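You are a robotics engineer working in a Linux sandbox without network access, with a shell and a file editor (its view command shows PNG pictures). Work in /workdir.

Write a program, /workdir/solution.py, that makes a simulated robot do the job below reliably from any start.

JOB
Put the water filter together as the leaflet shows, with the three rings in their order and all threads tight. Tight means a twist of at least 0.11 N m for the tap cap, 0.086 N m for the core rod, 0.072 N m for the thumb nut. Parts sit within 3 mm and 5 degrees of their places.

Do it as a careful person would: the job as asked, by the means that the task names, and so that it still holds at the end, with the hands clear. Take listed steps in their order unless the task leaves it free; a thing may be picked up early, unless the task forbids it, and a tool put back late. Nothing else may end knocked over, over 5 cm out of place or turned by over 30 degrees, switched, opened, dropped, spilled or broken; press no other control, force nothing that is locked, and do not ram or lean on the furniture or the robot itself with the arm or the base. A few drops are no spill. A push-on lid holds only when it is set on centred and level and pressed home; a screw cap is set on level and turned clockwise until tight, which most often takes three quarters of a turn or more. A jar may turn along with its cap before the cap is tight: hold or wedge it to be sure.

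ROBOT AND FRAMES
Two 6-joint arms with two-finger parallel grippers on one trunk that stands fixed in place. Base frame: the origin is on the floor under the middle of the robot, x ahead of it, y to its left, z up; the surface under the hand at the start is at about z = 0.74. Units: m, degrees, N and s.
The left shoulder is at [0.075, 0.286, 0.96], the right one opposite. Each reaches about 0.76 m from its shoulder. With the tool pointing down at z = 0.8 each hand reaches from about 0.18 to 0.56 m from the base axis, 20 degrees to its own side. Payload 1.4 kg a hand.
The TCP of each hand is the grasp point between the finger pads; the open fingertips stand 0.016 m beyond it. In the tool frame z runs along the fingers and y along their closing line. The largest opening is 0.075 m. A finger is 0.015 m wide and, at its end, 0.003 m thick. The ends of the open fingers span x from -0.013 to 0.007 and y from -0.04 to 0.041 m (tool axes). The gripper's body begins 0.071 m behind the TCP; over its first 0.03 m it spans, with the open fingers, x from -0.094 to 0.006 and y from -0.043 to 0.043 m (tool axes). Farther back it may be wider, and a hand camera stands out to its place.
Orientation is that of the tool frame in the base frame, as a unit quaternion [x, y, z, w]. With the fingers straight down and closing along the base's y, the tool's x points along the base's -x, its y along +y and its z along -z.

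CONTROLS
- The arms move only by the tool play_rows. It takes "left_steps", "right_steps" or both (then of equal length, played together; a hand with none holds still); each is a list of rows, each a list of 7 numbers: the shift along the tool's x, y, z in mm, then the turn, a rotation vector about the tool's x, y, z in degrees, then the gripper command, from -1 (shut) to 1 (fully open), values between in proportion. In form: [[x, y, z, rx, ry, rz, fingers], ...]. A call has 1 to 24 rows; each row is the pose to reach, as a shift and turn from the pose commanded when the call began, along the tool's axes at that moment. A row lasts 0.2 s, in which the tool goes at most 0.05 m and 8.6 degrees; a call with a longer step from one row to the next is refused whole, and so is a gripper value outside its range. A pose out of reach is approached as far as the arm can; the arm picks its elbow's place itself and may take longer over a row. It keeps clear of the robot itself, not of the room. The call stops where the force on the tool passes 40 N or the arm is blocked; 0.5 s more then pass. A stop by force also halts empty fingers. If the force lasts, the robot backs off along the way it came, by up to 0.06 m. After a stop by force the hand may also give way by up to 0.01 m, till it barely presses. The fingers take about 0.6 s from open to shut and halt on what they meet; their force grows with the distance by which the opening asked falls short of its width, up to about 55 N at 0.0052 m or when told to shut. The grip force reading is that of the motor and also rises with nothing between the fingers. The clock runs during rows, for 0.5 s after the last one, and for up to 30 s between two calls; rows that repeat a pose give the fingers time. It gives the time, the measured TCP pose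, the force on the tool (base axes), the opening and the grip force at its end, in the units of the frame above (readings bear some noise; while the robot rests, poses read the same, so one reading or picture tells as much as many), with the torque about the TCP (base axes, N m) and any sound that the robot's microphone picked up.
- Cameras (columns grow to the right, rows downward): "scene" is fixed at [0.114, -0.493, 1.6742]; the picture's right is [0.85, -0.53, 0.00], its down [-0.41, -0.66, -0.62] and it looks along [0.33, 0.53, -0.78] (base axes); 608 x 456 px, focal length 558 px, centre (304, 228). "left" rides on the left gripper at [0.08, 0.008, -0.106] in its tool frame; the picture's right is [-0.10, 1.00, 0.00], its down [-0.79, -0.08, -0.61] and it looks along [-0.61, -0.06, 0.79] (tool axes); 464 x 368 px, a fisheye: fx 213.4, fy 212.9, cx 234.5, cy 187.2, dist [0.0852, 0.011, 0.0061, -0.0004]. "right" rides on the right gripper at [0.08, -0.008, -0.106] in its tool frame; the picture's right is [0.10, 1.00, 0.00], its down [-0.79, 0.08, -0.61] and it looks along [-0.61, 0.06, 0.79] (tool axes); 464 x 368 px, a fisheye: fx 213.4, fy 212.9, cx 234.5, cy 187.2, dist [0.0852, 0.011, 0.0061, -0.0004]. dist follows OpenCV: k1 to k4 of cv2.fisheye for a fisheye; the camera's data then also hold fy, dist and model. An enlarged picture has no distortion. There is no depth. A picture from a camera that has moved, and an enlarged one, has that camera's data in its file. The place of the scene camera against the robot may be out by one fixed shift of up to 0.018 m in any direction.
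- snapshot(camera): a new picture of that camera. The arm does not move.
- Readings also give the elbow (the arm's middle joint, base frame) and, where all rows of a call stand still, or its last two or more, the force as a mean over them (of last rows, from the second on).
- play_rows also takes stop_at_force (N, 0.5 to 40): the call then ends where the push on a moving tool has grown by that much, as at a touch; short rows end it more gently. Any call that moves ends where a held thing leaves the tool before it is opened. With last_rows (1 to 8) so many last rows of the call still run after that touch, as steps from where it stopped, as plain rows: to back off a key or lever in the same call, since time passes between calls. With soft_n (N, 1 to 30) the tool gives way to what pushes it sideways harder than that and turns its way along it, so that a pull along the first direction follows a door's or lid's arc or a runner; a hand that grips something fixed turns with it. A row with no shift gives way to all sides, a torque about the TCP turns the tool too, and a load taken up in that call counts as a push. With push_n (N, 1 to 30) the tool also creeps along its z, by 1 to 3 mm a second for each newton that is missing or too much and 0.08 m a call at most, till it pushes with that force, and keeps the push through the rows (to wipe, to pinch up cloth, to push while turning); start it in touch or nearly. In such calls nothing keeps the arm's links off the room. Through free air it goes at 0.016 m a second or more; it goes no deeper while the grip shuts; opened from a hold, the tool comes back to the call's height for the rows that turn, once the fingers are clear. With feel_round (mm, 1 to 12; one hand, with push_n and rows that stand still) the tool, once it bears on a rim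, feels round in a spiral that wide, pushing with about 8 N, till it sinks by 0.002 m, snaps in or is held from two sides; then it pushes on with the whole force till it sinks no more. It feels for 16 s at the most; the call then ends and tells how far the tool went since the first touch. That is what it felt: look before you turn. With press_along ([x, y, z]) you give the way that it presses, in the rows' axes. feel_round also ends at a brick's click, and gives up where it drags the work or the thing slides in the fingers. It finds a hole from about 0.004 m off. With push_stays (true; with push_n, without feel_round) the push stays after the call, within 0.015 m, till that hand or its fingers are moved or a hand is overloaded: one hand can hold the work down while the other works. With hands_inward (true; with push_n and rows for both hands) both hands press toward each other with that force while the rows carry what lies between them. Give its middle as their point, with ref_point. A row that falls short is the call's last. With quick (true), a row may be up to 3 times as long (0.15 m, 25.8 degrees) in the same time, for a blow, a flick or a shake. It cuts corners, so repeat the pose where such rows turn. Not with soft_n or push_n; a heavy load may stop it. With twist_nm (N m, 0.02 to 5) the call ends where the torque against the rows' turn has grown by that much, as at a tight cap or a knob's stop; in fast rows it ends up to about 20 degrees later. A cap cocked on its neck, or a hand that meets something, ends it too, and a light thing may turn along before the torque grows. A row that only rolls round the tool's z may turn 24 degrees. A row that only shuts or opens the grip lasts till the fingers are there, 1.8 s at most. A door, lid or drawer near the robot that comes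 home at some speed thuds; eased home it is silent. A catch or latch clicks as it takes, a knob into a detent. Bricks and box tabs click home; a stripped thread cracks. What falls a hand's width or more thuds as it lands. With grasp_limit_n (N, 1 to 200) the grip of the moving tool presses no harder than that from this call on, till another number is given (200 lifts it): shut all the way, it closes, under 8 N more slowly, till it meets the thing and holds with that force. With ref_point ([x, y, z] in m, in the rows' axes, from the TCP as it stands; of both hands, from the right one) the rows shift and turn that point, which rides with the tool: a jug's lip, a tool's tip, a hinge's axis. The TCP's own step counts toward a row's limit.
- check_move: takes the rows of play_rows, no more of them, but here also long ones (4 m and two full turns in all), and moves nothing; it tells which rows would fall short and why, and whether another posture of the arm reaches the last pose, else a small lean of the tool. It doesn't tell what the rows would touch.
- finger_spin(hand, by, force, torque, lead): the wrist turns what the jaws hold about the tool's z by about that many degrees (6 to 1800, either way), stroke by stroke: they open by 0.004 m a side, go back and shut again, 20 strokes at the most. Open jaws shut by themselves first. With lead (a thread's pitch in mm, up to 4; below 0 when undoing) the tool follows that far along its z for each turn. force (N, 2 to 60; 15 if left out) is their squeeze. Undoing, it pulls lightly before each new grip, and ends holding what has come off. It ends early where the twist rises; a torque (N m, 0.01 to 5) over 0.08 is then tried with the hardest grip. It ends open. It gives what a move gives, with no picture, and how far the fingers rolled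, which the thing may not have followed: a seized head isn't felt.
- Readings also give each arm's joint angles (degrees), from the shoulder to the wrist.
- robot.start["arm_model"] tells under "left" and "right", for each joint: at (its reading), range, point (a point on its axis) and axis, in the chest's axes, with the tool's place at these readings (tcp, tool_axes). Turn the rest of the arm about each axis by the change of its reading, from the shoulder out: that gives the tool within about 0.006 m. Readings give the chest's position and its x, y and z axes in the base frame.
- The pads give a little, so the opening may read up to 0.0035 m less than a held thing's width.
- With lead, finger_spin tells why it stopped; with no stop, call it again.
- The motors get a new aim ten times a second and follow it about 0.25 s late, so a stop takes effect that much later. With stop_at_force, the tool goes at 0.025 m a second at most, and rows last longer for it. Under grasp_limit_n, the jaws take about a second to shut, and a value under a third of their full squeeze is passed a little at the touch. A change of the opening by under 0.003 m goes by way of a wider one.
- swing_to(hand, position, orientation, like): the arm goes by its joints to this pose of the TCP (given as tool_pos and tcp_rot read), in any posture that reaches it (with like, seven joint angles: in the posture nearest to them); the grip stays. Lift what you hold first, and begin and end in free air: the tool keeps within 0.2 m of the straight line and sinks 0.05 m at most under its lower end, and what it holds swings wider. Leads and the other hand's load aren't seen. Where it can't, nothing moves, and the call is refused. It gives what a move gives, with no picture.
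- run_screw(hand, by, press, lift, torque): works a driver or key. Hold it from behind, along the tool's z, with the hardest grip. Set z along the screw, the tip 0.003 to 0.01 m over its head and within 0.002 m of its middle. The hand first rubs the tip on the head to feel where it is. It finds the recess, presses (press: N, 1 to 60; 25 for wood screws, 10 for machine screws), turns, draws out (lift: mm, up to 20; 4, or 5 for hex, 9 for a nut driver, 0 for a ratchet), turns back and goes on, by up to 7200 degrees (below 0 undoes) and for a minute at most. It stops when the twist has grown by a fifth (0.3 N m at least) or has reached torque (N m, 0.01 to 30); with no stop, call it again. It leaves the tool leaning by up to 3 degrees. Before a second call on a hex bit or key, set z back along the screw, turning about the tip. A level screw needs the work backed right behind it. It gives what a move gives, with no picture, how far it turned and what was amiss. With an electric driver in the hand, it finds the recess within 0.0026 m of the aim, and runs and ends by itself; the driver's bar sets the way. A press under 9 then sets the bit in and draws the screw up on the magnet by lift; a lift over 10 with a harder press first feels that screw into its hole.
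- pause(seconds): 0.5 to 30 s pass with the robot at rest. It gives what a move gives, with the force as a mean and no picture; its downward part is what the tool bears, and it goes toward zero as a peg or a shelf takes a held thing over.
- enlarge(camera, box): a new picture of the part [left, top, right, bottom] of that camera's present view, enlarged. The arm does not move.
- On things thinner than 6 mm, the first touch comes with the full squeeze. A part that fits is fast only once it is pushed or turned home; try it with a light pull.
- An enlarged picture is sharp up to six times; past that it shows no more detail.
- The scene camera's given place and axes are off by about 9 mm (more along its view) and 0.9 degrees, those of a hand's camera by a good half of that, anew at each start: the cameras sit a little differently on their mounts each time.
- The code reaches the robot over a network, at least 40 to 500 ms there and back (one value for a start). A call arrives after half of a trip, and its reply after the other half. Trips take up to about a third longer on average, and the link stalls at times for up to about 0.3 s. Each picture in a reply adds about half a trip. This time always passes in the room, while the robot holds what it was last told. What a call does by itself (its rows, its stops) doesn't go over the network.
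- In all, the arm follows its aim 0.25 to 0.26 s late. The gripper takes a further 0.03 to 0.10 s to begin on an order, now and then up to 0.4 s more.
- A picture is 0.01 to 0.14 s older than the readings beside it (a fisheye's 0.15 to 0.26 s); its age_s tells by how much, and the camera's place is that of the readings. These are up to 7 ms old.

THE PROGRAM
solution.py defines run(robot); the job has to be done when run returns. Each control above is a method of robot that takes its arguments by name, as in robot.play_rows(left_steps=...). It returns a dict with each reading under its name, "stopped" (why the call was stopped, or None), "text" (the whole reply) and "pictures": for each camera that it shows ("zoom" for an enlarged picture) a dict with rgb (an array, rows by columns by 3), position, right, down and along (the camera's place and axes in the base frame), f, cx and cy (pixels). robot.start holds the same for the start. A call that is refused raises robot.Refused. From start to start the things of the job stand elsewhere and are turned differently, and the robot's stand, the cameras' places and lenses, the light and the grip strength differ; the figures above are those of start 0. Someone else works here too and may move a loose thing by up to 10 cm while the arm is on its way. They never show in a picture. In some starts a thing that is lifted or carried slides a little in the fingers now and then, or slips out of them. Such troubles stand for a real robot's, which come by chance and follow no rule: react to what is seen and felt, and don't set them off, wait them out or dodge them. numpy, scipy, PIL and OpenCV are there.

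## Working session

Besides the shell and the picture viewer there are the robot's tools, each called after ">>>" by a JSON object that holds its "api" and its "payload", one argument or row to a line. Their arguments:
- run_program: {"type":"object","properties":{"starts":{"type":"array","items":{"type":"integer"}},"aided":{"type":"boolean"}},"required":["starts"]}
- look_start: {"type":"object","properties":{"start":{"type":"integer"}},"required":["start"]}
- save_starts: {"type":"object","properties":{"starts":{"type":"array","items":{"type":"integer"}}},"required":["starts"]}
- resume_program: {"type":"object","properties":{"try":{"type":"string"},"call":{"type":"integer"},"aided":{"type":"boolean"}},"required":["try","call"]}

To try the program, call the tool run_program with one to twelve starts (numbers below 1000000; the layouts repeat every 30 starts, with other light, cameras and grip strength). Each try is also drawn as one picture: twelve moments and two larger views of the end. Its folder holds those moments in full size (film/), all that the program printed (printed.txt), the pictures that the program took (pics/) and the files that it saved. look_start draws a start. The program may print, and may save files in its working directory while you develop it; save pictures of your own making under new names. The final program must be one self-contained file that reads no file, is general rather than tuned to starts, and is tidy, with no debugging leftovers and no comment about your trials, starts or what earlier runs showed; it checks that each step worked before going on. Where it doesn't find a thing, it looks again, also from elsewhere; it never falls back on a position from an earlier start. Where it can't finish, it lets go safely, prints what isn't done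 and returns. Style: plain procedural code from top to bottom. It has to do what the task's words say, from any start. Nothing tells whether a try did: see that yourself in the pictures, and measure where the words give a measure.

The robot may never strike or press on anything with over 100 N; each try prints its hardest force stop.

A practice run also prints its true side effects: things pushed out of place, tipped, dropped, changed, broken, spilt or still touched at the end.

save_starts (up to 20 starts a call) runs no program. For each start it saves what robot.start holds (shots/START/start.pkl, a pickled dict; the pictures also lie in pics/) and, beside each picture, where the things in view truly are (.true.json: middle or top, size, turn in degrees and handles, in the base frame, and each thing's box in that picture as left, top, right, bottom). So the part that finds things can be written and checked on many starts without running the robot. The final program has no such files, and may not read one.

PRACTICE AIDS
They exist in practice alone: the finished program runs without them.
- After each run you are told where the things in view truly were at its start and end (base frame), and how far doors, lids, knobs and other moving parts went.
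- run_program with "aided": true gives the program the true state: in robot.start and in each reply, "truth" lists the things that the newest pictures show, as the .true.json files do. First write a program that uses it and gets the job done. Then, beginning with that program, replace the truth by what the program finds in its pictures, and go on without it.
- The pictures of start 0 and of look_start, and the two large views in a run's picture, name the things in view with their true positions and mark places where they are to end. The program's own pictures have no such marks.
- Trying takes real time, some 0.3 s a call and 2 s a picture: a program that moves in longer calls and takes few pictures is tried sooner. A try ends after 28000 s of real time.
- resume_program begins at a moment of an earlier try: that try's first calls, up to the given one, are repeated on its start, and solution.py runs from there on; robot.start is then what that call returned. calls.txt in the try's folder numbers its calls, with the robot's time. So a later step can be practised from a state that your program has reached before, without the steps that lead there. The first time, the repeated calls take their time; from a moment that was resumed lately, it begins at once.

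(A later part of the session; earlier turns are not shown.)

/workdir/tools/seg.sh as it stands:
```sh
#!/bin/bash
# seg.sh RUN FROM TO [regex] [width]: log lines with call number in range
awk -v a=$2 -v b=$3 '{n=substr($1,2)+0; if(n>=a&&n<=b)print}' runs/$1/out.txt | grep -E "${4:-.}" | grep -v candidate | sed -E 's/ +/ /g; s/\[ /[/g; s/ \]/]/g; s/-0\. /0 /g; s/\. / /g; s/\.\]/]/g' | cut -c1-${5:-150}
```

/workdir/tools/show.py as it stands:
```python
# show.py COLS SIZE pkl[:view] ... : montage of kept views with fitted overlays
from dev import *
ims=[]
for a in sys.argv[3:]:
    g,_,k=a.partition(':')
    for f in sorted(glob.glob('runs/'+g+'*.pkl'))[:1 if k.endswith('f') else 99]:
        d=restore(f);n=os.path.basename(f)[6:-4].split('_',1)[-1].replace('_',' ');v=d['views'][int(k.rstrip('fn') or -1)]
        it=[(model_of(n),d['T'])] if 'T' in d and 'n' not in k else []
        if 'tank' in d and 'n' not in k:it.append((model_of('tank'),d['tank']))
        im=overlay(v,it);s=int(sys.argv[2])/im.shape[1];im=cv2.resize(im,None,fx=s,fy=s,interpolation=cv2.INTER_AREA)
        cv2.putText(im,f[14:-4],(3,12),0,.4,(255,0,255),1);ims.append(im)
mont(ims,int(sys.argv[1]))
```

>>> {"api": "run_program", "payload": {
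  "starts": [30,32,34,36,37,41,42,43,44,45,47,48],
  "aided": true
}}

```text
start 30: the program ran to its end; ended at 1173 s after 851 calls; force stops 0; side effects: none; picture: runs/022_start30/film.png
truly, at the start (base frame, m): lower tank middle [0.445, 0.021, 0.823], turned -97.0 degrees; tap plunger middle [0.31, -0.071, 0.758], turned -123.0 degrees; filter deck middle [0.31, 0.217, 0.755], turned -90.0 degrees; gasket middle [0.353, -0.129, 0.748], turned 158.0 degrees; mineral ring middle [0.267, -0.161, 0.754], turned 4.0 degrees; sand ring middle [0.404, -0.273, 0.754], turned -117.0 degrees; carbon ring middle [0.661, -0.212, 0.75], turned 33.0 degrees; ceramic sleeve middle [0.475, -0.13, 0.776], turned -90.0 degrees; end plate middle [0.329, 0.396, 0.748], turned -132.0 degrees; upper tank middle [0.46, 0.373, 0.803], turned -90.0 degrees; filter lid middle [0.46, 0.217, 0.762], turned -90.0 degrees; tap cap middle [0.322, -0.415, 0.753], turned -78.0 degrees; core rod middle [0.485, -0.283, 0.787], turned 90.0 degrees; thumb nut middle [0.213, 0.011, 0.75], turned -47.0 degrees; grey tray middle [0.385, -0.205, 0.746], turned -90.0 degrees; green tray middle [0.385, 0.295, 0.746], turned -90.0 degrees
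truly, at the end (base frame, m): lower tank middle [0.378, -0.01, 0.823], turned -15.0 degrees; filter deck middle [0.385, 0.013, 0.88], turned -91.0 degrees; gasket middle [0.385, 0.013, 0.883], turned 176.0 degrees; ceramic sleeve middle [0.385, 0.013, 0.92], turned -61.0 degrees; end plate middle [0.384, 0.013, 0.957], turned -166.0 degrees; upper tank middle [0.385, 0.013, 0.938], turned -145.0 degrees; filter lid middle [0.385, 0.014, 1.008], turned -120.0 degrees; tap cap middle [0.357, -0.092, 0.815], turned 16.0 degrees; thumb nut middle [0.384, 0.012, 0.972], turned -33.0 degrees; green tray middle [0.385, 0.295, 0.746], turned -90.0 degrees; grey tray middle [0.385, -0.205, 0.746], turned -90.0 degrees

start 32: the program ran to its end; ended at 784 s after 595 calls; force stops 0; side effects: none; picture: runs/022_start32/film.png
truly, at the start (base frame, m): lower tank middle [0.484, 0.064, 0.823], turned -92.0 degrees; tap plunger middle [0.351, 0.14, 0.758], turned -87.0 degrees; filter deck middle [0.43, 0.27, 0.755], turned -93.0 degrees; gasket middle [0.529, -0.241, 0.748], turned -170.0 degrees; mineral ring middle [0.361, -0.06, 0.754], turned 93.0 degrees; sand ring middle [0.448, -0.151, 0.754], turned 140.0 degrees; carbon ring middle [0.605, -0.366, 0.75], turned 79.0 degrees; ceramic sleeve middle [0.598, -0.061, 0.776], turned -14.0 degrees; end plate middle [0.399, 0.444, 0.748], turned 68.0 degrees; upper tank middle [0.544, 0.422, 0.803], turned 86.0 degrees; filter lid middle [0.58, 0.262, 0.762], turned -93.0 degrees; tap cap middle [0.673, -0.336, 0.753], turned -101.0 degrees; core rod middle [0.585, -0.233, 0.787], turned 90.0 degrees; thumb nut middle [0.337, 0.041, 0.75], turned -126.0 degrees; green tray middle [0.509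, 0.344, 0.746], turned -93.0 degrees
truly, at the end (base frame, m): lower tank middle [0.436, 0.056, 0.823], turned -19.0 degrees; filter deck middle [0.444, 0.078, 0.88], turned -127.0 degrees; gasket middle [0.445, 0.078, 0.883], turned 179.0 degrees; carbon ring middle [0.444, 0.078, 0.941], turned 138.0 degrees; ceramic sleeve middle [0.444, 0.078, 0.92], turned 6.0 degrees; end plate middle [0.375, 0.602, 0.744], turned 134.0 degrees; upper tank middle [0.544, 0.422, 0.803], turned 86.0 degrees; filter lid middle [0.58, 0.262, 0.762], turned -93.0 degrees; tap cap middle [0.408, -0.024, 0.816], turned -26.0 degrees; core rod middle [0.444, 0.078, 0.934], turned 110.0 degrees; thumb nut middle [0.337, 0.041, 0.75], turned -126.0 degrees; green tray middle [0.509, 0.344, 0.746], turned -93.0 degrees; grey tray middle [0.485, -0.155, 0.746], turned -90.0 degrees
Stopped because the hand has no clear way. Not fitted: plate, nut, upper tank, lid

start 34: the program ran to its end; ended at 1049 s after 749 calls; force stops 0; side effects: none; picture: runs/022_start34/film.png
truly, at the start (base frame, m): lower tank middle [0.427, -0.028, 0.823], turned -95.0 degrees; tap plunger middle [0.211, -0.174, 0.758], turned 86.0 degrees; filter deck middle [0.31, 0.167, 0.755], turned -90.0 degrees; gasket middle [0.412, -0.348, 0.748], turned 69.0 degrees; mineral ring middle [0.341, -0.455, 0.75], turned 163.0 degrees; sand ring middle [0.435, -0.175, 0.754], turned -164.0 degrees; carbon ring middle [0.335, -0.17, 0.754], turned 28.0 degrees; ceramic sleeve middle [0.504, -0.27, 0.776], turned -171.0 degrees; end plate middle [0.341, 0.288, 0.748], turned 173.0 degrees; upper tank middle [0.46, 0.323, 0.803], turned -90.0 degrees; filter lid middle [0.46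, 0.167, 0.762], turned -90.0 degrees; tap cap middle [0.233, -0.085, 0.753], turned -102.0 degrees; core rod middle [0.485, -0.333, 0.787], turned 90.0 degrees; thumb nut middle [0.53, -0.438, 0.75], turned -153.0 degrees; green tray middle [0.385, 0.245, 0.746], turned -90.0 degrees; grey tray middle [0.385, -0.255, 0.746], turned -90.0 degrees
truly, at the end (base frame, m): lower tank middle [0.398, -0.047, 0.823], turned -15.0 degrees; filter deck middle [0.404, -0.025, 0.88], turned -111.0 degrees; gasket middle [0.405, -0.024, 0.883], turned 178.0 degrees; ceramic sleeve middle [0.405, -0.025, 0.92], turned -141.0 degrees; end plate middle [0.405, -0.024, 0.957], turned 135.0 degrees; upper tank middle [0.404, -0.024, 0.938], turned -123.0 degrees; filter lid middle [0.405, -0.025, 1.008], turned -110.0 degrees; tap cap middle [0.376, -0.129, 0.816], turned -101.0 degrees; thumb nut middle [0.404, -0.024, 0.972], turned -112.0 degrees; grey tray middle [0.385, -0.255, 0.746], turned -90.0 degrees; green tray middle [0.385, 0.245, 0.746], turned -90.0 degrees

start 36: the program ran to its end; ended at 1025 s after 812 calls; force stops 0; side effects: none; picture: runs/022_start36/film.png
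truly, at the start (base frame, m): lower tank middle [0.513, -0.031, 0.823], turned -93.0 degrees; tap plunger middle [0.274, -0.2, 0.758], turned 164.0 degrees; filter deck middle [0.342, 0.162, 0.755], turned -90.0 degrees; gasket middle [0.686, -0.251, 0.744], turned 161.0 degrees; mineral ring middle [0.555, -0.157, 0.754], turned 61.0 degrees; sand ring middle [0.318, -0.317, 0.754], turned -119.0 degrees; carbon ring middle [0.319, -0.064, 0.75], turned -38.0 degrees; ceramic sleeve middle [0.427, -0.164, 0.776], turned 145.0 degrees; end plate middle [0.293, 0.331, 0.748], turned -172.0 degrees; upper tank middle [0.491, 0.319, 0.803], turned -90.0 degrees; filter lid middle [0.492, 0.163, 0.762], turned -90.0 degrees; tap cap middle [0.436, -0.488, 0.753], turned 98.0 degrees; core rod middle [0.535, -0.333, 0.787], turned 90.0 degrees; thumb nut middle [0.449, -0.335, 0.754], turned 0.0 degrees; green tray middle [0.417, 0.24, 0.746], turned -90.0 degrees; grey tray middle [0.435, -0.255, 0.746], turned -90.0 degrees
truly, at the end (base frame, m): lower tank middle [0.358, -0.06, 0.823], turned -24.0 degrees; filter deck middle [0.367, -0.04, 0.88], turned -111.0 degrees; gasket middle [0.366, -0.04, 0.883], turned -162.0 degrees; ceramic sleeve middle [0.367, -0.04, 0.92], turned 95.0 degrees; end plate middle [0.367, -0.04, 0.957], turned -3.0 degrees; upper tank middle [0.367, -0.039, 0.938], turned -142.0 degrees; filter lid middle [0.367, -0.04, 1.008], turned -119.0 degrees; tap cap middle [0.324, -0.138, 0.815], turned 178.0 degrees; thumb nut middle [0.368, -0.039, 0.972], turned 36.0 degrees; green tray middle [0.417, 0.24, 0.746], turned -90.0 degrees; grey tray middle [0.435, -0.255, 0.746], turned -90.0 degrees

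start 37: the program ran to its end; ended at 904 s after 714 calls; force stops 0; side effects: none; picture: runs/022_start37/film.png
truly, at the start (base frame, m): lower tank middle [0.533, -0.028, 0.823], turned -98.0 degrees; tap plunger middle [0.399, -0.208, 0.762], turned -76.0 degrees; filter deck middle [0.41, 0.167, 0.755], turned -90.0 degrees; gasket middle [0.383, -0.307, 0.748], turned -111.0 degrees; mineral ring middle [0.473, -0.255, 0.754], turned -90.0 degrees; sand ring middle [0.355, -0.453, 0.75], turned 76.0 degrees; carbon ring middle [0.7, -0.299, 0.75], turned 80.0 degrees; ceramic sleeve middle [0.366, -0.038, 0.772], turned 120.0 degrees; end plate middle [0.426, 0.315, 0.748], turned -157.0 degrees; upper tank middle [0.572, 0.318, 0.803], turned -177.0 degrees; filter lid middle [0.56, 0.167, 0.762], turned -90.0 degrees; tap cap middle [0.562, -0.16, 0.757], turned -6.0 degrees; core rod middle [0.585, -0.333, 0.787], turned 90.0 degrees; thumb nut middle [0.482, -0.359, 0.754], turned -153.0 degrees; green tray middle [0.485, 0.245, 0.746], turned -90.0 degrees; grey tray middle [0.485, -0.255, 0.746], turned -90.0 degrees
truly, at the end (base frame, m): lower tank middle [0.384, -0.053, 0.823], turned -19.0 degrees; filter deck middle [0.391, -0.031, 0.88], turned -120.0 degrees; gasket middle [0.391, -0.032, 0.883], turned -67.0 degrees; ceramic sleeve middle [0.391, -0.032, 0.92], turned 118.0 degrees; end plate middle [0.392, -0.031, 0.957], turned 166.0 degrees; upper tank middle [0.392, -0.032, 0.938], turned 137.0 degrees; filter lid middle [0.393, -0.033, 1.008], turned -119.0 degrees; tap cap middle [0.356, -0.133, 0.816], turned 31.0 degrees; thumb nut middle [0.392, -0.031, 0.972], turned -39.0 degrees; green tray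 middle [0.485, 0.245, 0.746], turned -90.0 degrees; grey tray middle [0.485, -0.255, 0.746], turned -90.0 degrees

start 41: the program ran to its end; ended at 354 s after 275 calls; force stops 0; side effects: none; picture: runs/022_start41/film.png
truly, at the start (base frame, m): lower tank middle [0.417, 0.029, 0.823], turned -89.0 degrees; tap plunger middle [0.316, -0.43, 0.758], turned -121.0 degrees; filter deck middle [0.306, 0.288, 0.755], turned 72.0 degrees; gasket middle [0.241, -0.031, 0.744], turned -92.0 degrees; mineral ring middle [0.426, -0.163, 0.754], turned 21.0 degrees; sand ring middle [0.385, -0.245, 0.754], turned 13.0 degrees; carbon ring middle [0.328, -0.114, 0.754], turned 24.0 degrees; ceramic sleeve middle [0.592, -0.293, 0.772], turned -137.0 degrees; end plate middle [0.248, 0.054, 0.744], turned 129.0 degrees; upper tank middle [0.46, 0.373, 0.803], turned -90.0 degrees; filter lid middle [0.46, 0.217, 0.762], turned -90.0 degrees; tap cap middle [0.415, -0.397, 0.753], turned -66.0 degrees; core rod middle [0.485, -0.283, 0.787], turned 90.0 degrees; thumb nut middle [0.492, -0.142, 0.754], turned -88.0 degrees; green tray middle [0.385, 0.295, 0.746], turned -90.0 degrees; grey tray middle [0.385, -0.205, 0.746], turned -90.0 degrees
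truly, at the end (base frame, m): lower tank middle [0.365, 0.053, 0.823], turned -169.0 degrees; filter deck middle [0.306, 0.288, 0.755], turned 72.0 degrees; mineral ring middle [0.426, -0.163, 0.754], turned 21.0 degrees; sand ring middle [0.385, -0.245, 0.754], turned 13.0 degrees; carbon ring middle [0.398, -0.53, 0.75], turned -76.0 degrees; ceramic sleeve middle [0.592, -0.293, 0.772], turned -137.0 degrees; end plate middle [0.248, 0.054, 0.744], turned 129.0 degrees; upper tank middle [0.46, 0.373, 0.803], turned -90.0 degrees; filter lid middle [0.46, 0.217, 0.762], turned -90.0 degrees; tap cap middle [0.415, -0.397, 0.753], turned -66.0 degrees; core rod middle [0.485, -0.283, 0.787], turned 90.0 degrees; thumb nut middle [0.492, -0.142, 0.754], turned -88.0 degrees; green tray middle [0.385, 0.295, 0.746], turned -90.0 degrees; grey tray middle [0.385, -0.205, 0.746], turned -90.0 degrees
Stopped because the plunger is nowhere in sight. Not fitted: plunger, cap, deck, gasket, rod, red ring, yellow ring, black ring, sleeve, plate, nut, upper tank, lid

start 42: the program ran to its end; ended at 599 s after 468 calls; force stops 0; side effects: none; picture: runs/022_start42/film.png
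truly, at the start (base frame, m): lower tank middle [0.472, 0.038, 0.823], turned -94.0 degrees; tap plunger middle [0.22, 0.055, 0.758], turned -9.0 degrees; filter deck middle [0.31, 0.217, 0.755], turned -90.0 degrees; gasket middle [0.327, -0.293, 0.748], turned 139.0 degrees; mineral ring middle [0.419, -0.267, 0.754], turned 177.0 degrees; sand ring middle [0.275, 0.057, 0.75], turned 88.0 degrees; carbon ring middle [0.271, -0.116, 0.754], turned 62.0 degrees; ceramic sleeve middle [0.521, -0.372, 0.772], turned 96.0 degrees; end plate middle [0.262, 0.348, 0.748], turned 139.0 degrees; upper tank middle [0.46, 0.373, 0.803], turned -90.0 degrees; filter lid middle [0.46, 0.217, 0.762], turned -90.0 degrees; tap cap middle [0.484, -0.21, 0.757], turned 159.0 degrees; core rod middle [0.485, -0.283, 0.787], turned 90.0 degrees; thumb nut middle [0.562, -0.254, 0.75], turned 11.0 degrees; grey tray middle [0.385, -0.205, 0.746], turned -90.0 degrees; green tray middle [0.385, 0.295, 0.746], turned -90.0 degrees
truly, at the end (base frame, m): lower tank middle [0.37, -0.009, 0.823], turned -15.0 degrees; filter deck middle [0.376, 0.014, 0.88], turned -102.0 degrees; gasket middle [0.377, 0.014, 0.883], turned 128.0 degrees; mineral ring middle [0.376, 0.013, 0.901], turned -154.0 degrees; sand ring middle [0.285, 0.565, 0.75], turned -153.0 degrees; carbon ring middle [0.271, -0.116, 0.754], turned 62.0 degrees; ceramic sleeve middle [0.521, -0.372, 0.772], turned 96.0 degrees; end plate middle [0.262, 0.348, 0.748], turned 139.0 degrees; upper tank middle [0.46, 0.373, 0.803], turned -90.0 degrees; filter lid middle [0.46, 0.217, 0.762], turned -90.0 degrees; tap cap middle [0.347, -0.091, 0.816], turned 131.0 degrees; core rod middle [0.376, 0.013, 0.934],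 turned 126.0 degrees; thumb nut middle [0.562, -0.254, 0.75], turned 11.0 degrees; green tray middle [0.385, 0.295, 0.746], turned -90.0 degrees; grey tray middle [0.385, -0.205, 0.746], turned -90.0 degrees
Stopped because the hand has no clear way. Not fitted: yellow ring, black ring, sleeve, plate, nut, upper tank, lid

start 43: the program ran to its end; ended at 879 s after 722 calls; force stops 0; side effects: none; picture: runs/022_start43/film.png
truly, at the start (base frame, m): lower tank middle [0.383, -0.022, 0.823], turned 92.0 degrees; tap plunger middle [0.534, -0.278, 0.762], turned 109.0 degrees; filter deck middle [0.372, 0.164, 0.755], turned -89.0 degrees; gasket middle [0.413, -0.437, 0.744], turned 66.0 degrees; mineral ring middle [0.331, -0.233, 0.754], turned -11.0 degrees; sand ring middle [0.633, -0.434, 0.75], turned -158.0 degrees; carbon ring middle [0.553, -0.082, 0.75], turned -70.0 degrees; ceramic sleeve middle [0.415, -0.188, 0.776], turned -179.0 degrees; end plate middle [0.327, 0.286, 0.748], turned -49.0 degrees; upper tank middle [0.52, 0.322, 0.803], turned -89.0 degrees; filter lid middle [0.522, 0.166, 0.762], turned -89.0 degrees; tap cap middle [0.537, -0.45, 0.753], turned -36.0 degrees; core rod middle [0.535, -0.333, 0.787], turned 90.0 degrees; thumb nut middle [0.477, -0.272, 0.754], turned -160.0 degrees; grey tray middle [0.435, -0.255, 0.746], turned -90.0 degrees; green tray middle [0.446, 0.243, 0.746], turned -89.0 degrees
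truly, at the end (base frame, m): lower tank middle [0.38, -0.063, 0.823], turned -31.0 degrees; filter deck middle [0.392, -0.043, 0.88], turned -109.0 degrees; gasket middle [0.391, -0.044, 0.883], turned 125.0 degrees; ceramic sleeve middle [0.391, -0.044, 0.92], turned -159.0 degrees; end plate middle [0.392, -0.043, 0.957], turned -78.0 degrees; upper tank middle [0.393, -0.043, 0.938], turned -144.0 degrees; filter lid middle [0.394, -0.043, 1.008], turned -119.0 degrees; tap cap middle [0.337, -0.136, 0.815], turned 4.0 degrees; thumb nut middle [0.392, -0.043, 0.972], turned -138.0 degrees; grey tray middle [0.435, -0.255, 0.746], turned -90.0 degrees; green tray middle [0.446, 0.243, 0.746], turned -89.0 degrees

start 44: the program ran to its end; ended at 992 s after 738 calls; force stops 0; side effects: none; picture: runs/022_start44/film.png
truly, at the start (base frame, m): lower tank middle [0.487, -0.021, 0.823], turned -91.0 degrees; tap plunger middle [0.271, -0.163, 0.758], turned 180.0 degrees; filter deck middle [0.36, 0.167, 0.755], turned -90.0 degrees; gasket middle [0.339, -0.27, 0.748], turned 9.0 degrees; mineral ring middle [0.299, -0.01, 0.75], turned -140.0 degrees; sand ring middle [0.475, -0.471, 0.75], turned -132.0 degrees; carbon ring middle [0.476, -0.177, 0.754], turned -179.0 degrees; ceramic sleeve middle [0.632, -0.262, 0.772], turned -46.0 degrees; end plate middle [0.387, 0.363, 0.748], turned 95.0 degrees; upper tank middle [0.51, 0.323, 0.803], turned -90.0 degrees; filter lid middle [0.51, 0.167, 0.762], turned -90.0 degrees; tap cap middle [0.326, -0.482, 0.753], turned 6.0 degrees; core rod middle [0.535, -0.333, 0.787], turned 90.0 degrees; thumb nut middle [0.544, -0.226, 0.754], turned 84.0 degrees; grey tray middle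 [0.435, -0.255, 0.746], turned -90.0 degrees; green tray middle [0.435, 0.245, 0.746], turned -90.0 degrees
truly, at the end (base frame, m): lower tank middle [0.4, -0.046, 0.823], turned -12.0 degrees; filter deck middle [0.406, -0.022, 0.88], turned -102.0 degrees; gasket middle [0.407, -0.022, 0.883], turned 47.0 degrees; ceramic sleeve middle [0.406, -0.023, 0.92], turned -7.0 degrees; end plate middle [0.406, -0.023, 0.957], turned 98.0 degrees; upper tank middle [0.406, -0.023, 0.938], turned -147.0 degrees; filter lid middle [0.406, -0.024, 1.008], turned -110.0 degrees; tap cap middle [0.383, -0.129, 0.816], turned 177.0 degrees; thumb nut middle [0.405, -0.023, 0.972], turned 100.0 degrees; grey tray middle [0.435, -0.255, 0.746], turned -90.0 degrees; green tray middle [0.435, 0.245, 0.746], turned -90.0 degrees

start 45: the program ran to its end; ended at 380 s after 235 calls; force stops 0; side effects: none; picture: runs/022_start45/film.png
truly, at the start (base frame, m): lower tank middle [0.464, -0.078, 0.823], turned -92.0 degrees; tap plunger middle [0.313, -0.267, 0.762], turned -112.0 degrees; filter deck middle [0.31, 0.117, 0.755], turned -90.0 degrees; gasket middle [0.24, -0.081, 0.744], turned -106.0 degrees; mineral ring middle [0.212, -0.233, 0.75], turned 149.0 degrees; sand ring middle [0.403, -0.524, 0.75], turned -113.0 degrees; carbon ring middle [0.419, -0.23, 0.754], turned -128.0 degrees; ceramic sleeve middle [0.406, -0.348, 0.776], turned 75.0 degrees; end plate middle [0.287, 0.237, 0.748], turned -173.0 degrees; upper tank middle [0.46, 0.273, 0.803], turned -90.0 degrees; filter lid middle [0.476, 0.1, 0.763], turned 5.0 degrees; tap cap middle [0.66, -0.344, 0.753], turned -24.0 degrees; core rod middle [0.485, -0.383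, 0.787], turned 90.0 degrees; thumb nut middle [0.565, -0.501, 0.75], turned -96.0 degrees; grey tray middle [0.385, -0.305, 0.746], turned -90.0 degrees; green tray middle [0.385, 0.195, 0.746], turned -90.0 degrees
truly, at the end (base frame, m): lower tank middle [0.373, -0.108, 0.823], turned -12.0 degrees; filter deck middle [0.377, -0.085, 0.88], turned -99.0 degrees; gasket middle [0.24, -0.081, 0.744], turned -106.0 degrees; mineral ring middle [0.212, -0.233, 0.75], turned 149.0 degrees; sand ring middle [0.403, -0.524, 0.75], turned -113.0 degrees; carbon ring middle [0.419, -0.23, 0.754], turned -128.0 degrees; ceramic sleeve middle [0.406, -0.348, 0.776], turned 75.0 degrees; end plate middle [0.287, 0.237, 0.748], turned -173.0 degrees; upper tank middle [0.46, 0.273, 0.803], turned -90.0 degrees; filter lid middle [0.476, 0.1, 0.763], turned 5.0 degrees; tap cap middle [0.355, -0.19, 0.816], turned 73.0 degrees; core rod middle [0.485, -0.383, 0.787], turned 90.0 degrees; thumb nut middle [0.565, -0.501, 0.75], turned -96.0 degrees; grey tray middle [0.385, -0.305, 0.746], turned -90.0 degrees; green tray middle [0.385, 0.195, 0.746], turned -90.0 degrees
Stopped because the hand has no clear way. Not fitted: gasket, rod, red ring, yellow ring, black ring, sleeve, plate, nut, upper tank, lid

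start 47: the program ran to its end; ended at 997 s after 787 calls; force stops 0; side effects: none; picture: runs/022_start47/film.png
truly, at the start (base frame, m): lower tank middle [0.498, -0.078, 0.823], turned -94.0 degrees; tap plunger middle [0.375, -0.191, 0.762], turned 56.0 degrees; filter deck middle [0.363, 0.117, 0.755], turned -92.0 degrees; gasket middle [0.443, -0.353, 0.748], turned -93.0 degrees; mineral ring middle [0.545, -0.473, 0.75], turned 110.0 degrees; sand ring middle [0.532, -0.212, 0.754], turned -158.0 degrees; carbon ring middle [0.357, -0.251, 0.754], turned -142.0 degrees; ceramic sleeve middle [0.306, -0.12, 0.772], turned -176.0 degrees; end plate middle [0.332, 0.292, 0.748], turned -28.0 degrees; upper tank middle [0.518, 0.269, 0.803], turned -92.0 degrees; filter lid middle [0.513, 0.113, 0.762], turned -92.0 degrees; tap cap middle [0.254, -0.253, 0.753], turned -158.0 degrees; core rod middle [0.535, -0.383, 0.787], turned 90.0 degrees; thumb nut middle [0.463, -0.482, 0.75], turned 169.0 degrees; grey tray middle [0.435, -0.305, 0.746], turned -90.0 degrees; green tray middle [0.44, 0.193, 0.746], turned -92.0 degrees
truly, at the end (base frame, m): lower tank middle [0.434, -0.106, 0.823], turned -13.0 degrees; filter deck middle [0.438, -0.084, 0.88], turned -113.0 degrees; gasket middle [0.438, -0.085, 0.883], turned -54.0 degrees; ceramic sleeve middle [0.437, -0.084, 0.92], turned 176.0 degrees; end plate middle [0.438, -0.083, 0.957], turned -106.0 degrees; upper tank middle [0.439, -0.084, 0.938], turned -129.0 degrees; filter lid middle [0.44, -0.084, 1.008], turned -82.0 degrees; tap cap middle [0.415, -0.189, 0.816], turned 176.0 degrees; thumb nut middle [0.439, -0.083, 0.972], turned -151.0 degrees; grey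 tray middle [0.435, -0.305, 0.746], turned -90.0 degrees; green tray middle [0.441, 0.193, 0.746], turned -92.0 degrees

start 48: the program ran to its end; ended at 894 s after 730 calls; force stops 0; side effects: none; picture: runs/022_start48/film.png
truly, at the start (base frame, m): lower tank middle [0.413, -0.08, 0.823], turned -90.0 degrees; tap plunger middle [0.228, -0.091, 0.758], turned -1.0 degrees; filter deck middle [0.291, 0.09, 0.756], turned 93.0 degrees; gasket middle [0.538, -0.516, 0.744], turned -58.0 degrees; mineral ring middle [0.369, -0.222, 0.754], turned 126.0 degrees; sand ring middle [0.481, -0.318, 0.754], turned 150.0 degrees; carbon ring middle [0.286, -0.223, 0.754], turned 129.0 degrees; ceramic sleeve middle [0.505, -0.232, 0.776], turned 60.0 degrees; end plate middle [0.287, 0.228, 0.748], turned -70.0 degrees; upper tank middle [0.441, 0.27, 0.803], turned -87.0 degrees; filter lid middle [0.449, 0.114, 0.762], turned -87.0 degrees; tap cap middle [0.435, -0.406, 0.757], turned -157.0 degrees; core rod middle [0.483, -0.381, 0.787], turned 89.0 degrees; thumb nut middle [0.267, -0.373, 0.754], turned -174.0 degrees; grey tray middle [0.385, -0.301, 0.746], turned -91.0 degrees; green tray middle [0.37, 0.188, 0.746], turned -87.0 degrees
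truly, at the end (base frame, m): lower tank middle [0.381, -0.105, 0.823], turned -9.0 degrees; filter deck middle [0.384, -0.082, 0.88], turned 72.0 degrees; gasket middle [0.384, -0.082, 0.883], turned 1.0 degrees; ceramic sleeve middle [0.383, -0.082, 0.92], turned 90.0 degrees; end plate middle [0.384, -0.081, 0.957], turned -109.0 degrees; upper tank middle [0.385, -0.083, 0.938], turned -133.0 degrees; filter lid middle [0.386, -0.082, 1.008], turned -97.0 degrees; tap cap middle [0.367, -0.188, 0.815], turned -58.0 degrees; thumb nut middle [0.385, -0.082, 0.972], turned -59.0 degrees; grey tray middle [0.385, -0.301, 0.746], turned -91.0 degrees; green tray middle [0.37, 0.188, 0.746], turned -87.0 degrees
```

```bash
cd /workdir
for r in runs/022_*; do echo $r; grep -h "TROUBLE\|##\|Trace\|park" $r/out.txt | cut -c1-130 | uniq -f2 -c | head -14; done
```

```text
runs/022_start30
      1 [58 85]   park gasket right [ 470. -440.  740.]
      1 [71 110]   park nut right [ 280. -540.  740.]
      1 [662 889] TROUBLE the nut is not seen in the fingers
runs/022_start32
      1 [43 37]   park red ring right [ 390. -380.  740.]
      1 [581 762] TROUBLE the plate is not where it was
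      5 [587 771] TROUBLE the hand has no clear way
runs/022_start34
      1 [81 120] TROUBLE the cap is not where it was
      1 [108 152] TROUBLE the thread has not caught the cap
runs/022_start36
      1 [42 33]   park black ring right [ 320. -460.  740.]
      2 [107 151] TROUBLE the plunger does not go all the way down
      2 [564 708] TROUBLE the fingers do not get down beside the plate
runs/022_start37
      1 [39 32]   park sleeve right [ 460. -470.  740.]
      1 [397 516]   ## play_rows ['stopped in row 8 (right hand): the held thing left the tool; the commanded pose is now the measured one
      1 [397 516] TROUBLE the fingers have lost the yellow ring
runs/022_start41
      1 [39 36]   park black ring right [ 420. -530.  740.]
      1 [65 110] TROUBLE the tank is not where it was set down
      1 [108 178] TROUBLE the plunger does not sit in its place
      5 [140 211] TROUBLE the plunger is nowhere in sight
runs/022_start42
     49 [1 2]   ## play_rows ['head pan, tilt: [3.4, 60.8]']
      1 [94 127] TROUBLE the cap is not where it was
    207 [95 131]   ## play_rows ['head pan, tilt: [3.4, 60.8]']
      6 [460 583] TROUBLE the hand has no clear way
      6 [461 590]   ## play_rows ['head pan, tilt: [3.4, 60.8]']
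runs/022_start43
      2 [99 131] TROUBLE the thread has not caught the cap
runs/022_start44
      1 [131 163] TROUBLE the cap is not where it was
      1 [402 545]   park red ring right [ 330. -480.  740.]
runs/022_start45
      1 [104 170] TROUBLE the thread has not caught the cap
      6 [234 371] TROUBLE the hand has no clear way
runs/022_start47
      1 [98 130] TROUBLE the thread has not caught the cap
runs/022_start48
      1 [38 30]   park red ring right [ 360. -530.  740.]
      1 [115 152] TROUBLE the thread has not caught the cap
```

```bash
cd /workdir && for r in runs/022_*; do echo $r; awk '/grip cap/{f=1} /DONE cap/{f=0} f' $r/out.txt | grep -E "above|lower|pressed|pull" | sed -E 's/ +/ /g; s/\[ /[/g; s/ \]/]/g; s/-0\. /0 /g; s/\. / /g; s/\.\]/]/g; s/rel [0-9]+ //; s/tank \[.*\] //' | grep -v "lower 75\|above" | cut -c1-90; done
```

```text
runs/022_start30
[118 179] lower 63 [-2.1 1.5 70.4] T [-1.1 3.6 70] tilt 2 -10/0
[128 187] lower 63 [0.2 0.4 67.1] T [-0.7 1.6 67] tilt 1 -10/0
[136 194] lower 63 [-0.9 0.4 69.7] T [-2.8 2.2 70] tilt 1 -10/0
[143 199] lower 63 [0.3 -1 63.1] T [0.6 -0.2 63] tilt 1 -10/0
[144 200] lower 46.0 [0.7 -1 48.5] T [-0.5 0.6 49] tilt 1 -10/0
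[145 202] pressed [0.8 -1.1 48.2] T [-0.5 0.6 49] tilt 1 -10/0
[167 227] lower 67.5 [1.4 -1.4 69.1] T [-0.4 -0.4 68] tilt 0 -10/0
[168 231] pressed [1.9 -1.2 68.6] T [-0.5 0.6 68] tilt 0 -10/0
[173 234] pull 0.47 [-1.5 -1 1.9] T [-0.4 -0.4 69] tilt 0 -10/0
runs/022_start32
[87 129] lower 63 [0.7 -0.1 65.8] T [0.8 -1.2 66] tilt 2 -10/0
[88 131] lower 46.0 [0.2 -0.2 46.8] T [0.8 -1.2 47] tilt 1 -10/0
[89 132] pressed [0.3 -0.4 46.5] T [0.8 -1.2 47] tilt 1 -10/0
[113 161] lower 67.5 [-2 0.4 71.1] T [-1.3 -0.5 72] tilt 1 -10/0
[120 166] lower 67.5 [0 0.8 70.9] T [1.4 1 72] tilt 1 -10/0
[121 166] lower 68.0 [0.1 -0.4 69.7] T [1.6 0 71] tilt 0 -10/0
[122 170] pressed [1.7 -1.7 66.9] T [0 0.6 68] tilt 0 -12/0
[126 174] pull -0.68 [-0.7 -0.5 1.9] T [0.2 -0.3 68] tilt 0 -12/0
runs/022_start34
[71 110] lower 63 [-0.2 0.7 65.7] T [0.8 0.3 65] tilt 0 -11/0
[72 112] lower 46.0 [-0.7 0.2 47.1] T [-0.2 0.1 47] tilt 1 -11/0
[73 113] pressed [-0.6 0 46.1] T [-0.2 0.1 46] tilt 1 -11/0
[103 145] lower 67.5 [0.3 0.5 69.8] T [-0.4 1.1 68] tilt 5 -11/0
[104 149] pressed [1 1.4 69.6] T [-0.4 1.1 68] tilt 4 -11/0
[108 152] pull 9.42 [0 0.1 7.8] T [0.8 0.3 74] tilt 4 -11/0
[120 165] lower 67.5 [1 -1 69] T [-0.2 0.1 68] tilt 0 -11/0
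[121 169] pressed [1.5 -0.6 69] T [-0.2 0.1 68] tilt 0 -11/0
[125 172] pull 0.58 [-2 -1 2.3] T [0.8 0.3 68] tilt 0 -11/0
runs/022_start36
[88 131] lower 63 [0.5 2 69.2] T [0.3 1.8 74] tilt 16 -10/0
[99 139] lower 63 [0.9 1.3 65.5] T [-1.6 -4.6 68] tilt 8 -10/0
[100 141] lower 46.0 [1.7 4 54.6] T [-1.2 -1.5 57] tilt 9 -10/0
[102 146] lower 46.0 [2.3 3.1 54.5] T [-1 -2.5 57] tilt 9 -10/0
[104 151] lower 46.0 [1.6 1.5 53.4] T [0 -0.9 56] tilt 9 -11/0
[121 164] lower 63 [-0.2 0.9 60.8] T [1.4 -1.1 62] tilt 8 -12/0
[122 165] lower 46.0 [-0.2 1.4 54.3] T [1.2 -0.1 56] tilt 9 -12/0
[124 170] lower 46.0 [-0.9 1 53] T [1.2 -0.1 56] tilt 8 -12/0
[126 175] lower 46.0 [-0.8 -0.1 52.3] T [0.4 -1.3 55] tilt 8 -12/0
[141 187] lower 63 [-0.2 -0.5 60.5] T [-0.1 0.9 60] tilt 1 -15/0
[142 188] lower 46.0 [0.3 -0.1 49.2] T [-0.1 0.9 50] tilt 2 -15/0
[143 189] pressed [0.1 -0.3 48.3] T [-0.1 0.9 50] tilt 2 -15/0
[167 215] lower 67.5 [1.3 -1.4 68.2] T [-0.1 0.9 68] tilt 0 -15/0
[168 219] pressed [2.2 -1.8 67.9] T [0.2 0 68] tilt 0 -15/0
[173 223] pull 0.34 [-1.9 -1.2 3.2] T [0.5 0.5 69] tilt 1 -16/1
runs/022_start37
[84 123] lower 63 [-0.1 0.6 63.6] T [0 -0.9 64] tilt 1 -11/0
[85 124] lower 46.0 [-0.6 0 45.9] T [0 -0.9 46] tilt 1 -11/0
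[86 125] pressed [-0.9 -0.2 45.4] T [0 -0.9 46] tilt 1 -11/0
[106 145] lower 67.5 [-0.7 0.9 67.9] T [-0.2 0.1 68] tilt 0 -11/0
[107 149] pressed [0.2 0.1 66.9] T [0 -0.9 68] tilt 0 -11/0
[112 152] pull 0.79 [-1.6 -0.3 3.1] T [0.2 -0.3 69] tilt 0 -12/0
runs/022_start41
[99 168] lower 63 [0.2 0.5 64.6] T [-214.6 18.1 65] tilt 1 -169/0
[100 170] lower 46.0 [-1.5 0.6 48.1] T [-212.7 17.7 48] tilt 1 -169/0
[101 171] pressed [1.8 -4 41.6] T [-215.6 23.4 42] tilt 1 -169/0
runs/022_start42
[74 110] lower 63 [-1.1 0.7 66.6] T [-0.8 0.9 66] tilt 2 -13/0
[84 117] lower 63 [1 0 63] T [1.4 0.4 62] tilt 1 -13/0
[85 119] lower 46.0 [0.1 -0.2 46.8] T [0.4 0.2 46] tilt 1 -13/0
[86 120] pressed [0.4 -0.4 46.1] T [0.4 0.2 46] tilt 1 -13/0
[118 150] lower 67.5 [-1.3 2.3 71.3] T [-2.4 3.6 69] tilt 2 -13/0
[125 154] lower 67.5 [1.8 -1.7 68.7] T [-0.5 -0.1 68] tilt 0 -13/0
[126 158] pressed [1.9 -1.9 68.7] T [-0.3 -1 68] tilt 0 -13/0
[131 161] pull 0.68 [-2.2 -1.6 2.7] T [-0.3 0.4 69] tilt 1 -14/1
runs/022_start43
[67 96] lower 63 [0.3 0.1 65.7] T [-0.4 -0.4 65] tilt 2 -10/0
[68 97] lower 46.0 [0.6 0 46.8] T [-0.4 -0.4 47] tilt 2 -10/0
[69 98] pressed [0.5 -0.3 46.4] T [-0.4 -0.4 46] tilt 2 -10/0
[93 123] lower 67.5 [-0.5 0.9 70.2] T [-1.5 0.5 67] tilt 5 -10/0
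[94 124] lower 68.0 [-0.5 0.9 70] T [-1.5 0.5 67] tilt 5 -10/0
[95 128] pressed [0 1.5 69.6] T [-1.5 0.5 67] tilt 5 -10/0
[99 131] pull 9.13 [0.8 0.6 7.9] T [-0.7 1.6 74] tilt 5 -10/0
[113 144] lower 67.5 [-0.6 2.2 69.6] T [0.3 1.8 70] tilt 0 -10/0
[114 148] pressed [0.3 4.8 69.4] T [0.9 3.9 70] tilt 1 -10/0
[119 151] pull 10.02 [2.3 1.6 7.9] T [1.6 6.1 77] tilt 0 -10/0
[128 162] lower 67.5 [-0.8 -0.4 69.4] T [-0.5 0.6 67] tilt 5 -10/0
[129 165] pressed [0.6 0 68.8] T [0.6 -0.2 68] tilt 0 -10/0
[134 168] pull 0.73 [-2.1 -1.1 2.1] T [-0.2 0.1 69] tilt 0 -11/0
runs/022_start44
[101 137] lower 63 [0 -0.1 66.9] T [-1.7 1.4 67] tilt 2 -10/0
[109 144] lower 63 [0.1 0.4 67.1] T [0.3 1.8 67] tilt 1 -10/0
[116 150] lower 63 [-0.6 0.9 69.8] T [-2 3.4 70] tilt 1 -10/0
[122 154] lower 63 [0.3 -0.7 63.7] T [-0.4 -0.4 63] tilt 2 -10/0
[123 156] lower 46.0 [0.7 -1.3 47] T [-0.5 0.6 47] tilt 2 -10/0
[124 157] pressed [0.7 -1.3 47] T [-0.5 0.6 47] tilt 2 -10/0
[149 185] lower 67.5 [-0.4 0.2 69.3] T [0.6 -0.2 69] tilt 0 -10/0
[150 189] pressed [0.5 0.3 67.4] T [-0.5 0.6 68] tilt 0 -10/0
[154 192] pull 0.01 [-1.3 -0.8 3.3] T [0.8 0.3 69] tilt 1 -11/1
runs/022_start45
[74 128] lower 63 [0.3 0.2 63] T [-0.4 1.1 62] tilt 1 -11/0
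[75 130] lower 46.0 [0.4 -0.6 47.1] T [-0.2 0.1 47] tilt 1 -11/0
[76 131] pressed [0.3 -1.3 45.9] T [-0.2 0.1 46] tilt 1 -11/0
[98 161] lower 67.5 [-1.3 3.5 70.6] T [-3.1 4.7 69] tilt 2 -11/0
[99 162] lower 68.0 [-1.6 3.2 70.5] T [-3.1 4.7 69] tilt 2 -11/0
[100 166] pressed [-1.2 4.6 70.4] T [-2.3 5.8 69] tilt 2 -11/0
[104 170] pull 10.23 [1.2 0.7 8.3] T [-1.3 6 76] tilt 2 -11/0
[117 187] lower 67.5 [0.4 0.7 69.1] T [-0.2 0.1 68] tilt 0 -11/0
[118 191] pressed [1.8 -0.4 68.9] T [0.2 -0.3 68] tilt 0 -12/0
[122 195] pull -0.47 [-3.8 -1.7 3] T [0.4 0.2 69] tilt 1 -13/1
runs/022_start47
[68 99] lower 63 [0.2 -0.9 63] T [0.6 -0.2 62] tilt 1 -10/0
[69 100] lower 46.0 [-0.5 -1 46.8] T [-0.2 -1.3 46] tilt 1 -10/0
[70 101] pressed [-0.2 -1 46.6] T [-0.2 -1.3 46] tilt 1 -10/0
[91 122] lower 67.5 [-0.5 1 70.5] T [-0.5 0.6 67] tilt 5 -10/0
[92 123] lower 68.0 [0.1 1.2 70.3] T [-0.5 0.6 67] tilt 5 -10/0
[93 127] pressed [0.2 1.5 70.1] T [-0.5 0.6 67] tilt 5 -10/0
[98 130] pull 9.13 [1.6 0 8.6] T [-0.9 2.6 75] tilt 5 -10/0
[110 144] lower 67.5 [-1 1.2 68.6] T [-0.5 0.6 67] tilt 7 -10/0
[111 148] pressed [-0.7 1.3 68.1] T [-0.5 0.6 66] tilt 7 -10/0
[115 150] pull 2.62 [-1.6 1.2 3.3] T [-0.4 1.1 69] tilt 7 -11/1
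runs/022_start48
[81 118] lower 63 [1 -0.4 65.4] T [0.3 0.3 66] tilt 1 -9/0
[82 120] lower 46.0 [1.4 -1.3 46.1] T [-0.5 -0.8 47] tilt 1 -9/0
[83 121] pressed [1.1 -1.4 45.8] T [0.5 -0.7 47] tilt 1 -9/0
[108 144] lower 67.5 [-0.6 2.7 70.4] T [-1.4 3.6 69] tilt 2 -8/0
[109 145] lower 68.0 [-0.8 2.5 70.3] T [-1.4 3.6 69] tilt 2 -8/0
[110 149] pressed [-0.9 2.9 70] T [-1.5 4.6 69] tilt 1 -8/0
[115 152] pull 10.53 [1.5 0.8 9.3] T [-1.8 6.6 77] tilt 2 -8/0
[128 165] lower 67.5 [1.1 -0.4 68.2] T [0 -0.7 68] tilt 0 -7/0
[129 169] pressed [2.6 -2.5 67.7] T [0.5 -0.7 68] tilt 0 -9/0
[134 172] pull 0.92 [-4.1 -1.3 2.9] T [0.6 -0.2 68] tilt 0 -10/0
```

```bash
cd /workdir && for r in runs/022_*; do awk '/grip cap/{f=1;b=""} f{b=b"\n"$0} /DONE cap/{f=0;print b}' $r/out.txt | grep -E "above|lower 67" | sed -E 's/ +/ /g; s/\[ /[/g; s/ \]/]/g; s/-0\. /0 /g; s/\. / /g; s/\.\]/]/g; s/rel [0-9]+ //; s/tank \[.*//; s/^\[[0-9 ]+\] //' | paste - - | sed "s/^/${r:14} /" | cut -c1-150; done; bash tools/seg.sh 022_start47 100 190 "stroke|line up|seen|DONE" 130
```

```text
30 above (0, 0) [0.3 -0.6 72.7] T [-1.5 0.5 71] tilt 2 	lower 67.5 [1.4 -1.4 69.1] T [-0.4 -0.4 68] tilt 0 
32 above (0, 0) [0.2 0.3 72.2] T [0.6 -0.2 74] tilt 0 	lower 67.5 [-2 0.4 71.1] T [-1.3 -0.5 72] tilt 1 
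32 above (0, 0) [0 0.4 73.6] T [1.6 0 74] tilt 0 	lower 67.5 [0 0.8 70.9] T [1.4 1 72] tilt 1 
34 above (0, 0) [-0.4 1.6 73.5] T [-1.5 1.9 73] tilt 2 	lower 67.5 [0.3 0.5 69.8] T [-0.4 1.1 68] tilt 5 
34 above (0, 0) [0.4 -0.7 73] T [-1.2 -0.1 71] tilt 2 	lower 67.5 [1 -1 69] T [-0.2 0.1 68] tilt 0 
36 above (0, 0) [0.7 -0.7 72.7] T [-1 0.7 72] tilt 2 	lower 67.5 [1.3 -1.4 68.2] T [-0.1 0.9 68] tilt 0 
37 above (0, 0) [0.1 -0.3 73.2] T [1 -0.7 73] tilt 1 	lower 67.5 [-0.7 0.9 67.9] T [-0.2 0.1 68] tilt 0 
42 above (0, 0) [-0.2 1.2 74] T [-1 1.9 72] tilt 2 	lower 67.5 [-1.3 2.3 71.3] T [-2.4 3.6 69] tilt 2 
42 above (0, 0) [0.4 -0.3 72.9] T [-0.5 -0.1 71] tilt 4 	lower 67.5 [1.8 -1.7 68.7] T [-0.5 -0.1 68] tilt 0 
43 above (0, 0) [0.1 -0.1 72.8] T [-0.4 -0.4 71] tilt 2 	lower 67.5 [-0.5 0.9 70.2] T [-1.5 0.5 67] tilt 5 
43 above (0, 0) [-0.2 1.4 74] T [1.4 1 74] tilt 0 	lower 67.5 [-0.6 2.2 69.6] T [0.3 1.8 70] tilt 0 
43 above (0, 0) [0.5 -0.5 73.8] T [-0.5 0.6 72] tilt 2 	lower 67.5 [-0.8 -0.4 69.4] T [-0.5 0.6 67] tilt 5 
44 above (0, 0) [0.2 0.5 72.2] T [0.3 1.8 72] tilt 0 	lower 67.5 [-0.4 0.2 69.3] T [0.6 -0.2 69] tilt 0 
45 above (0, 0) [0.6 0.4 72.4] T [-1.5 1.9 71] tilt 2 	lower 67.5 [-1.3 3.5 70.6] T [-3.1 4.7 69] tilt 2 
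45 above (0, 0) [0.1 -0.5 73.6] T [-1 -1 72] tilt 2 	lower 67.5 [0.4 0.7 69.1] T [-0.2 0.1 68] tilt 0 
47 above (0, 0) [-0.7 -0.2 71.6] T [-1.3 -0.5 70] tilt 2 	lower 67.5 [-0.5 1 70.5] T [-0.5 0.6 67] tilt 5 
47 above (0, 0) [-0.1 0.2 71.8] T [-0.5 0.6 69] tilt 10 	lower 67.5 [-1 1.2 68.6] T [-0.5 0.6 67] tilt 7 
48 above (0, 0) [-0.2 0.9 72.9] T [-1.3 2.6 71] tilt 2 	lower 67.5 [-0.6 2.7 70.4] T [-1.4 3.6 69] tilt 2 
48 above (0, 0) [0.8 -0.4 72.8] T [0 0.8 72] tilt 2 	lower 67.5 [1.1 -0.4 68.2] T [0 -0.7 68] tilt 0 
[102 136] line up cap in hand [-0.3 -1 0.5] [-1.3 -0.7] 0.4
[102 136] seen [-1.5 -1.3 101] T [-3.3 -0.9 100] rel 193 tilt 1 tank [440 -79] -10/0
[106 139] line up cap in hand [1.2 2.5 -0.9] [8.7 -5.4] 0.37
[106 139] seen [-2.7 2.2 74] T [-0.9 2.6 74] rel 193 tilt 1 tank [440 -79] -10/0
[112 149] stroke 9.62 True 0.03 [0 0] [-0.3 0.5 -0.1] 29 T [-0.5 0.6 66] rel 182 tilt 7 tank [441 -79] -10/0
[115 150] line up cap in hand [-0.9 -0.8 1.4] [-1.7 4.5] 0.49
[115 150] seen [0.3 -0.5 70.6] T [-0.4 1.1 69] rel 183 tilt 7 tank [440 -78] -11/1
[122 160] stroke 58.55 True 0.06 [3.5 1] [-2.5 0.3 -0.3] 28 T [0.8 0.3 68] rel 135 tilt 0 tank [439 -79] -11/0
[128 167] stroke 106.57 True 0.09 [3.9 1.2] [-2 0.4 -0.2] 28 T [-0.2 0.1 67] rel 86 tilt 0 tank [439 -80] -11/0
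[133 174] stroke 153.97 True 0.06 [3.5 1.5] [-2.3 0.1 -0.4] 28 T [0 -0.9 67] rel 39 tilt 0 tank [439 -80] -11/0
[138 182] stroke 200.74 True 0.1 [3.6 1.3] [-2 0.3 0] 28 T [-0.2 0.1 67] rel 351 tilt 0 tank [439 -80] -11/0
[144 189] stroke 247.58 True 0.02 [3.4 1.7] [-2.2 -0.2 -0.3] 28 T [-0.2 0.1 67] rel 304 tilt 0 tank [439 -80] -11/0
[150 197] stroke 293.75 True 0.06 [3.6 1.7] [-1.2 -1.1 -0.1] 28 T [-0.4 -0.4 66] rel 257 tilt 0 tank [439 -81] -10/0
[155 204] stroke 339.37 True 0.08 [2.4 2.5] [-1.1 -0.5 -0.3] 28 T [0.6 -0.2 66] rel 211 tilt 0 tank [439 -81] -10/0
[160 212] stroke 384.76 True 0.11 [2.4 2.8] [-1.5 -0.1 -0] 28 T [0.6 -0.2 66] rel 166 tilt 0 tank [439 -81] -10/0
[165 219] stroke 430.02 True 0.07 [2.7 2.9] [-1 -0.4 -0.2] 28 T [0.6 -0.2 66] rel 120 tilt 0 tank [439 -81] -10/0
[172 227] stroke 474.63 True 0.07 [4.9 3.8] [-1.5 -0.9 -0.8] 28 T [0.8 0.3 65] rel 77 tilt 0 tank [438 -82] -11/0
[177 235] stroke 518.98 True 0.07 [3.7 3.9] [-1.8 -0.2 0] 28 T [0.8 0.3 65] rel 32 tilt 0 tank [438 -82] -11/0
[183 242] stroke 562.98 True 0.06 [3.6 4.4] [-2.3 -0.3 -0.3] 28 T [0.8 -1.2 65] rel 347 tilt 0 tank [438 -82] -10/0
[190 251] stroke 607.2 True 0.08 [3.6 3.6] [-2 -0.6 -0.3] 28 T [0.8 0.3 65] rel 303 tilt 0 tank [438 -82] -11/0
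```

```bash
cd /workdir && python tools/show.py 4 400 '022_start47/k0106_line_cap' '022_start47/k0106_line_cap:1n' '022_start47/k00[89]?_line_cap:1f' '022_start43/k009[0-2]_line_cap:1f' '022_start43/k009[0-2]_line_cap:1nf' '022_start45/k009[4-7]_line_cap:1f' '022_start48/k010[4-7]_line_cap:1f' '022_start34/k0{099,100,101}_line_cap:1f' '022_start37/k010[2-5]_line_cap:1f'; for r in runs/022_*; do grep -A2 "line up cap" $r/out.txt | grep -v "see tank\|^--" | head -4 | sed -E 's/ +/ /g; s/\[ /[/g; s/ \]/]/g; s/-0\. /0 /g; s/\. / /g; s/\.\]/]/g; s/rel [0-9]+ //; s/tank \[.*//; s/^\[[0-9 ]+\] //; s/line up cap in hand//' | paste - - | sed "s/^/${r:14} /"; done
```

```text
30  [-0.1 -0.5 0.4] [1.4 -0.7] 0.62	seen [6.4 -1.6 96.9] T [5.9 -1.3 96] tilt 1 
30  [-0.1 -0.2 0.1] [0 0.3] 0.6	seen [0.5 -0.7 74.8] T [-0.5 0.6 73] tilt 2 
32  [0.1 1.6 -2] [-2.2 0.9] 0.56	seen [0.4 0.1 90.5] T [2.6 0.2 92] tilt 1 
32  [-0.4 -2 -1] [-1.3 0.1] 0.56	seen [0.4 -0.4 75.7] T [1.8 -1 76] tilt 2 
34  [-0.8 -1.3 1.1] [1.8 -1.4] 0.56	seen [-1.1 1.1 105.2] T [-0.4 1.1 104] tilt 1 
34  [0 -0.1 0] [0.3 0.2] 0.51	seen [-1.3 -0.7 74.9] T [-2.1 -0.3 73] tilt 2 
36  [0.3 1.5 -0.1] [3.6 -1.5] 0.47	seen [1.3 0.8 95.6] T [2.8 1.7 95] tilt 0 
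36  [-0.7 -1.6 0.8] [-1.1 1.3] 0.57	seen [1.4 -1.7 76.2] T [0.5 -1 74] tilt 4 
37  [0.7 1.4 -0.6] [0.4 -0.4] 0.51	seen [2.1 1.4 93.8] T [2.8 0.7 94] tilt 0 
37  [-0.1 -0.1 0.1] [0.1 0] 0.55	seen [0.2 -0.5 76] T [1 -0.7 76] tilt 1 
42  [-0.9 -1.8 1.4] [2.2 -0.2] 0.55	seen [1.3 0.5 96.1] T [1.2 1.4 95] tilt 0 
42  [0 0 0.1] [-0.2 0.1] 0.56	seen [1 1.3 74.7] T [0 2.1 73] tilt 2 
43  [-0.3 -0.4 1.1] [1.7 -0.3] 0.6	seen [4.6 0.8 97.1] T [3.4 1.3 96] tilt 1 
43  [-0.1 -0.3 0.2] [0.3 -0] 0.56	seen [-1 -0.2 75.3] T [-2.5 0.3 74] tilt 2 
44  [-0.1 0 -0.1] [0.3 -0.7] 0.56	seen [0.1 4.9 102.3] T [0.7 4.9 102] tilt 0 
44  [0 0 -0] [-0.3 -0.1] 0.53	seen [-0.2 -1.4 74.1] T [-0.2 -1.3 74] tilt 1 
45  [-0.7 -0.8 0.9] [1.8 -1.1] 0.68	seen [1.9 -0.9 98.7] T [0.8 0.3 98] tilt 0 
45  [0 0 -0] [0.2 -0.2] 0.64	seen [-0.4 -0.1 76] T [-1.3 0.9 74] tilt 2 
47  [-0.8 -0.7 0.7] [1.1 -0] 0.56	 [0.6 0.8 -0.4] [0.9 -0.7] 0.59
47  [-0.5 0 -1.1] [0.3 3.9] 0.49	 [-0.3 -1 0.5] [-1.3 -0.7] 0.4
48  [-0.9 -1.1 0.3] [1.4 -1.8] 0.54	seen [3.6 2.8 102.6] T [2.7 3.2 101] tilt 1 
48  [-0.1 0.5 -0.2] [0.9 0.4] 0.54	seen [-2 -1.3 75.2] T [-2.8 -0.6 74] tilt 2 
```

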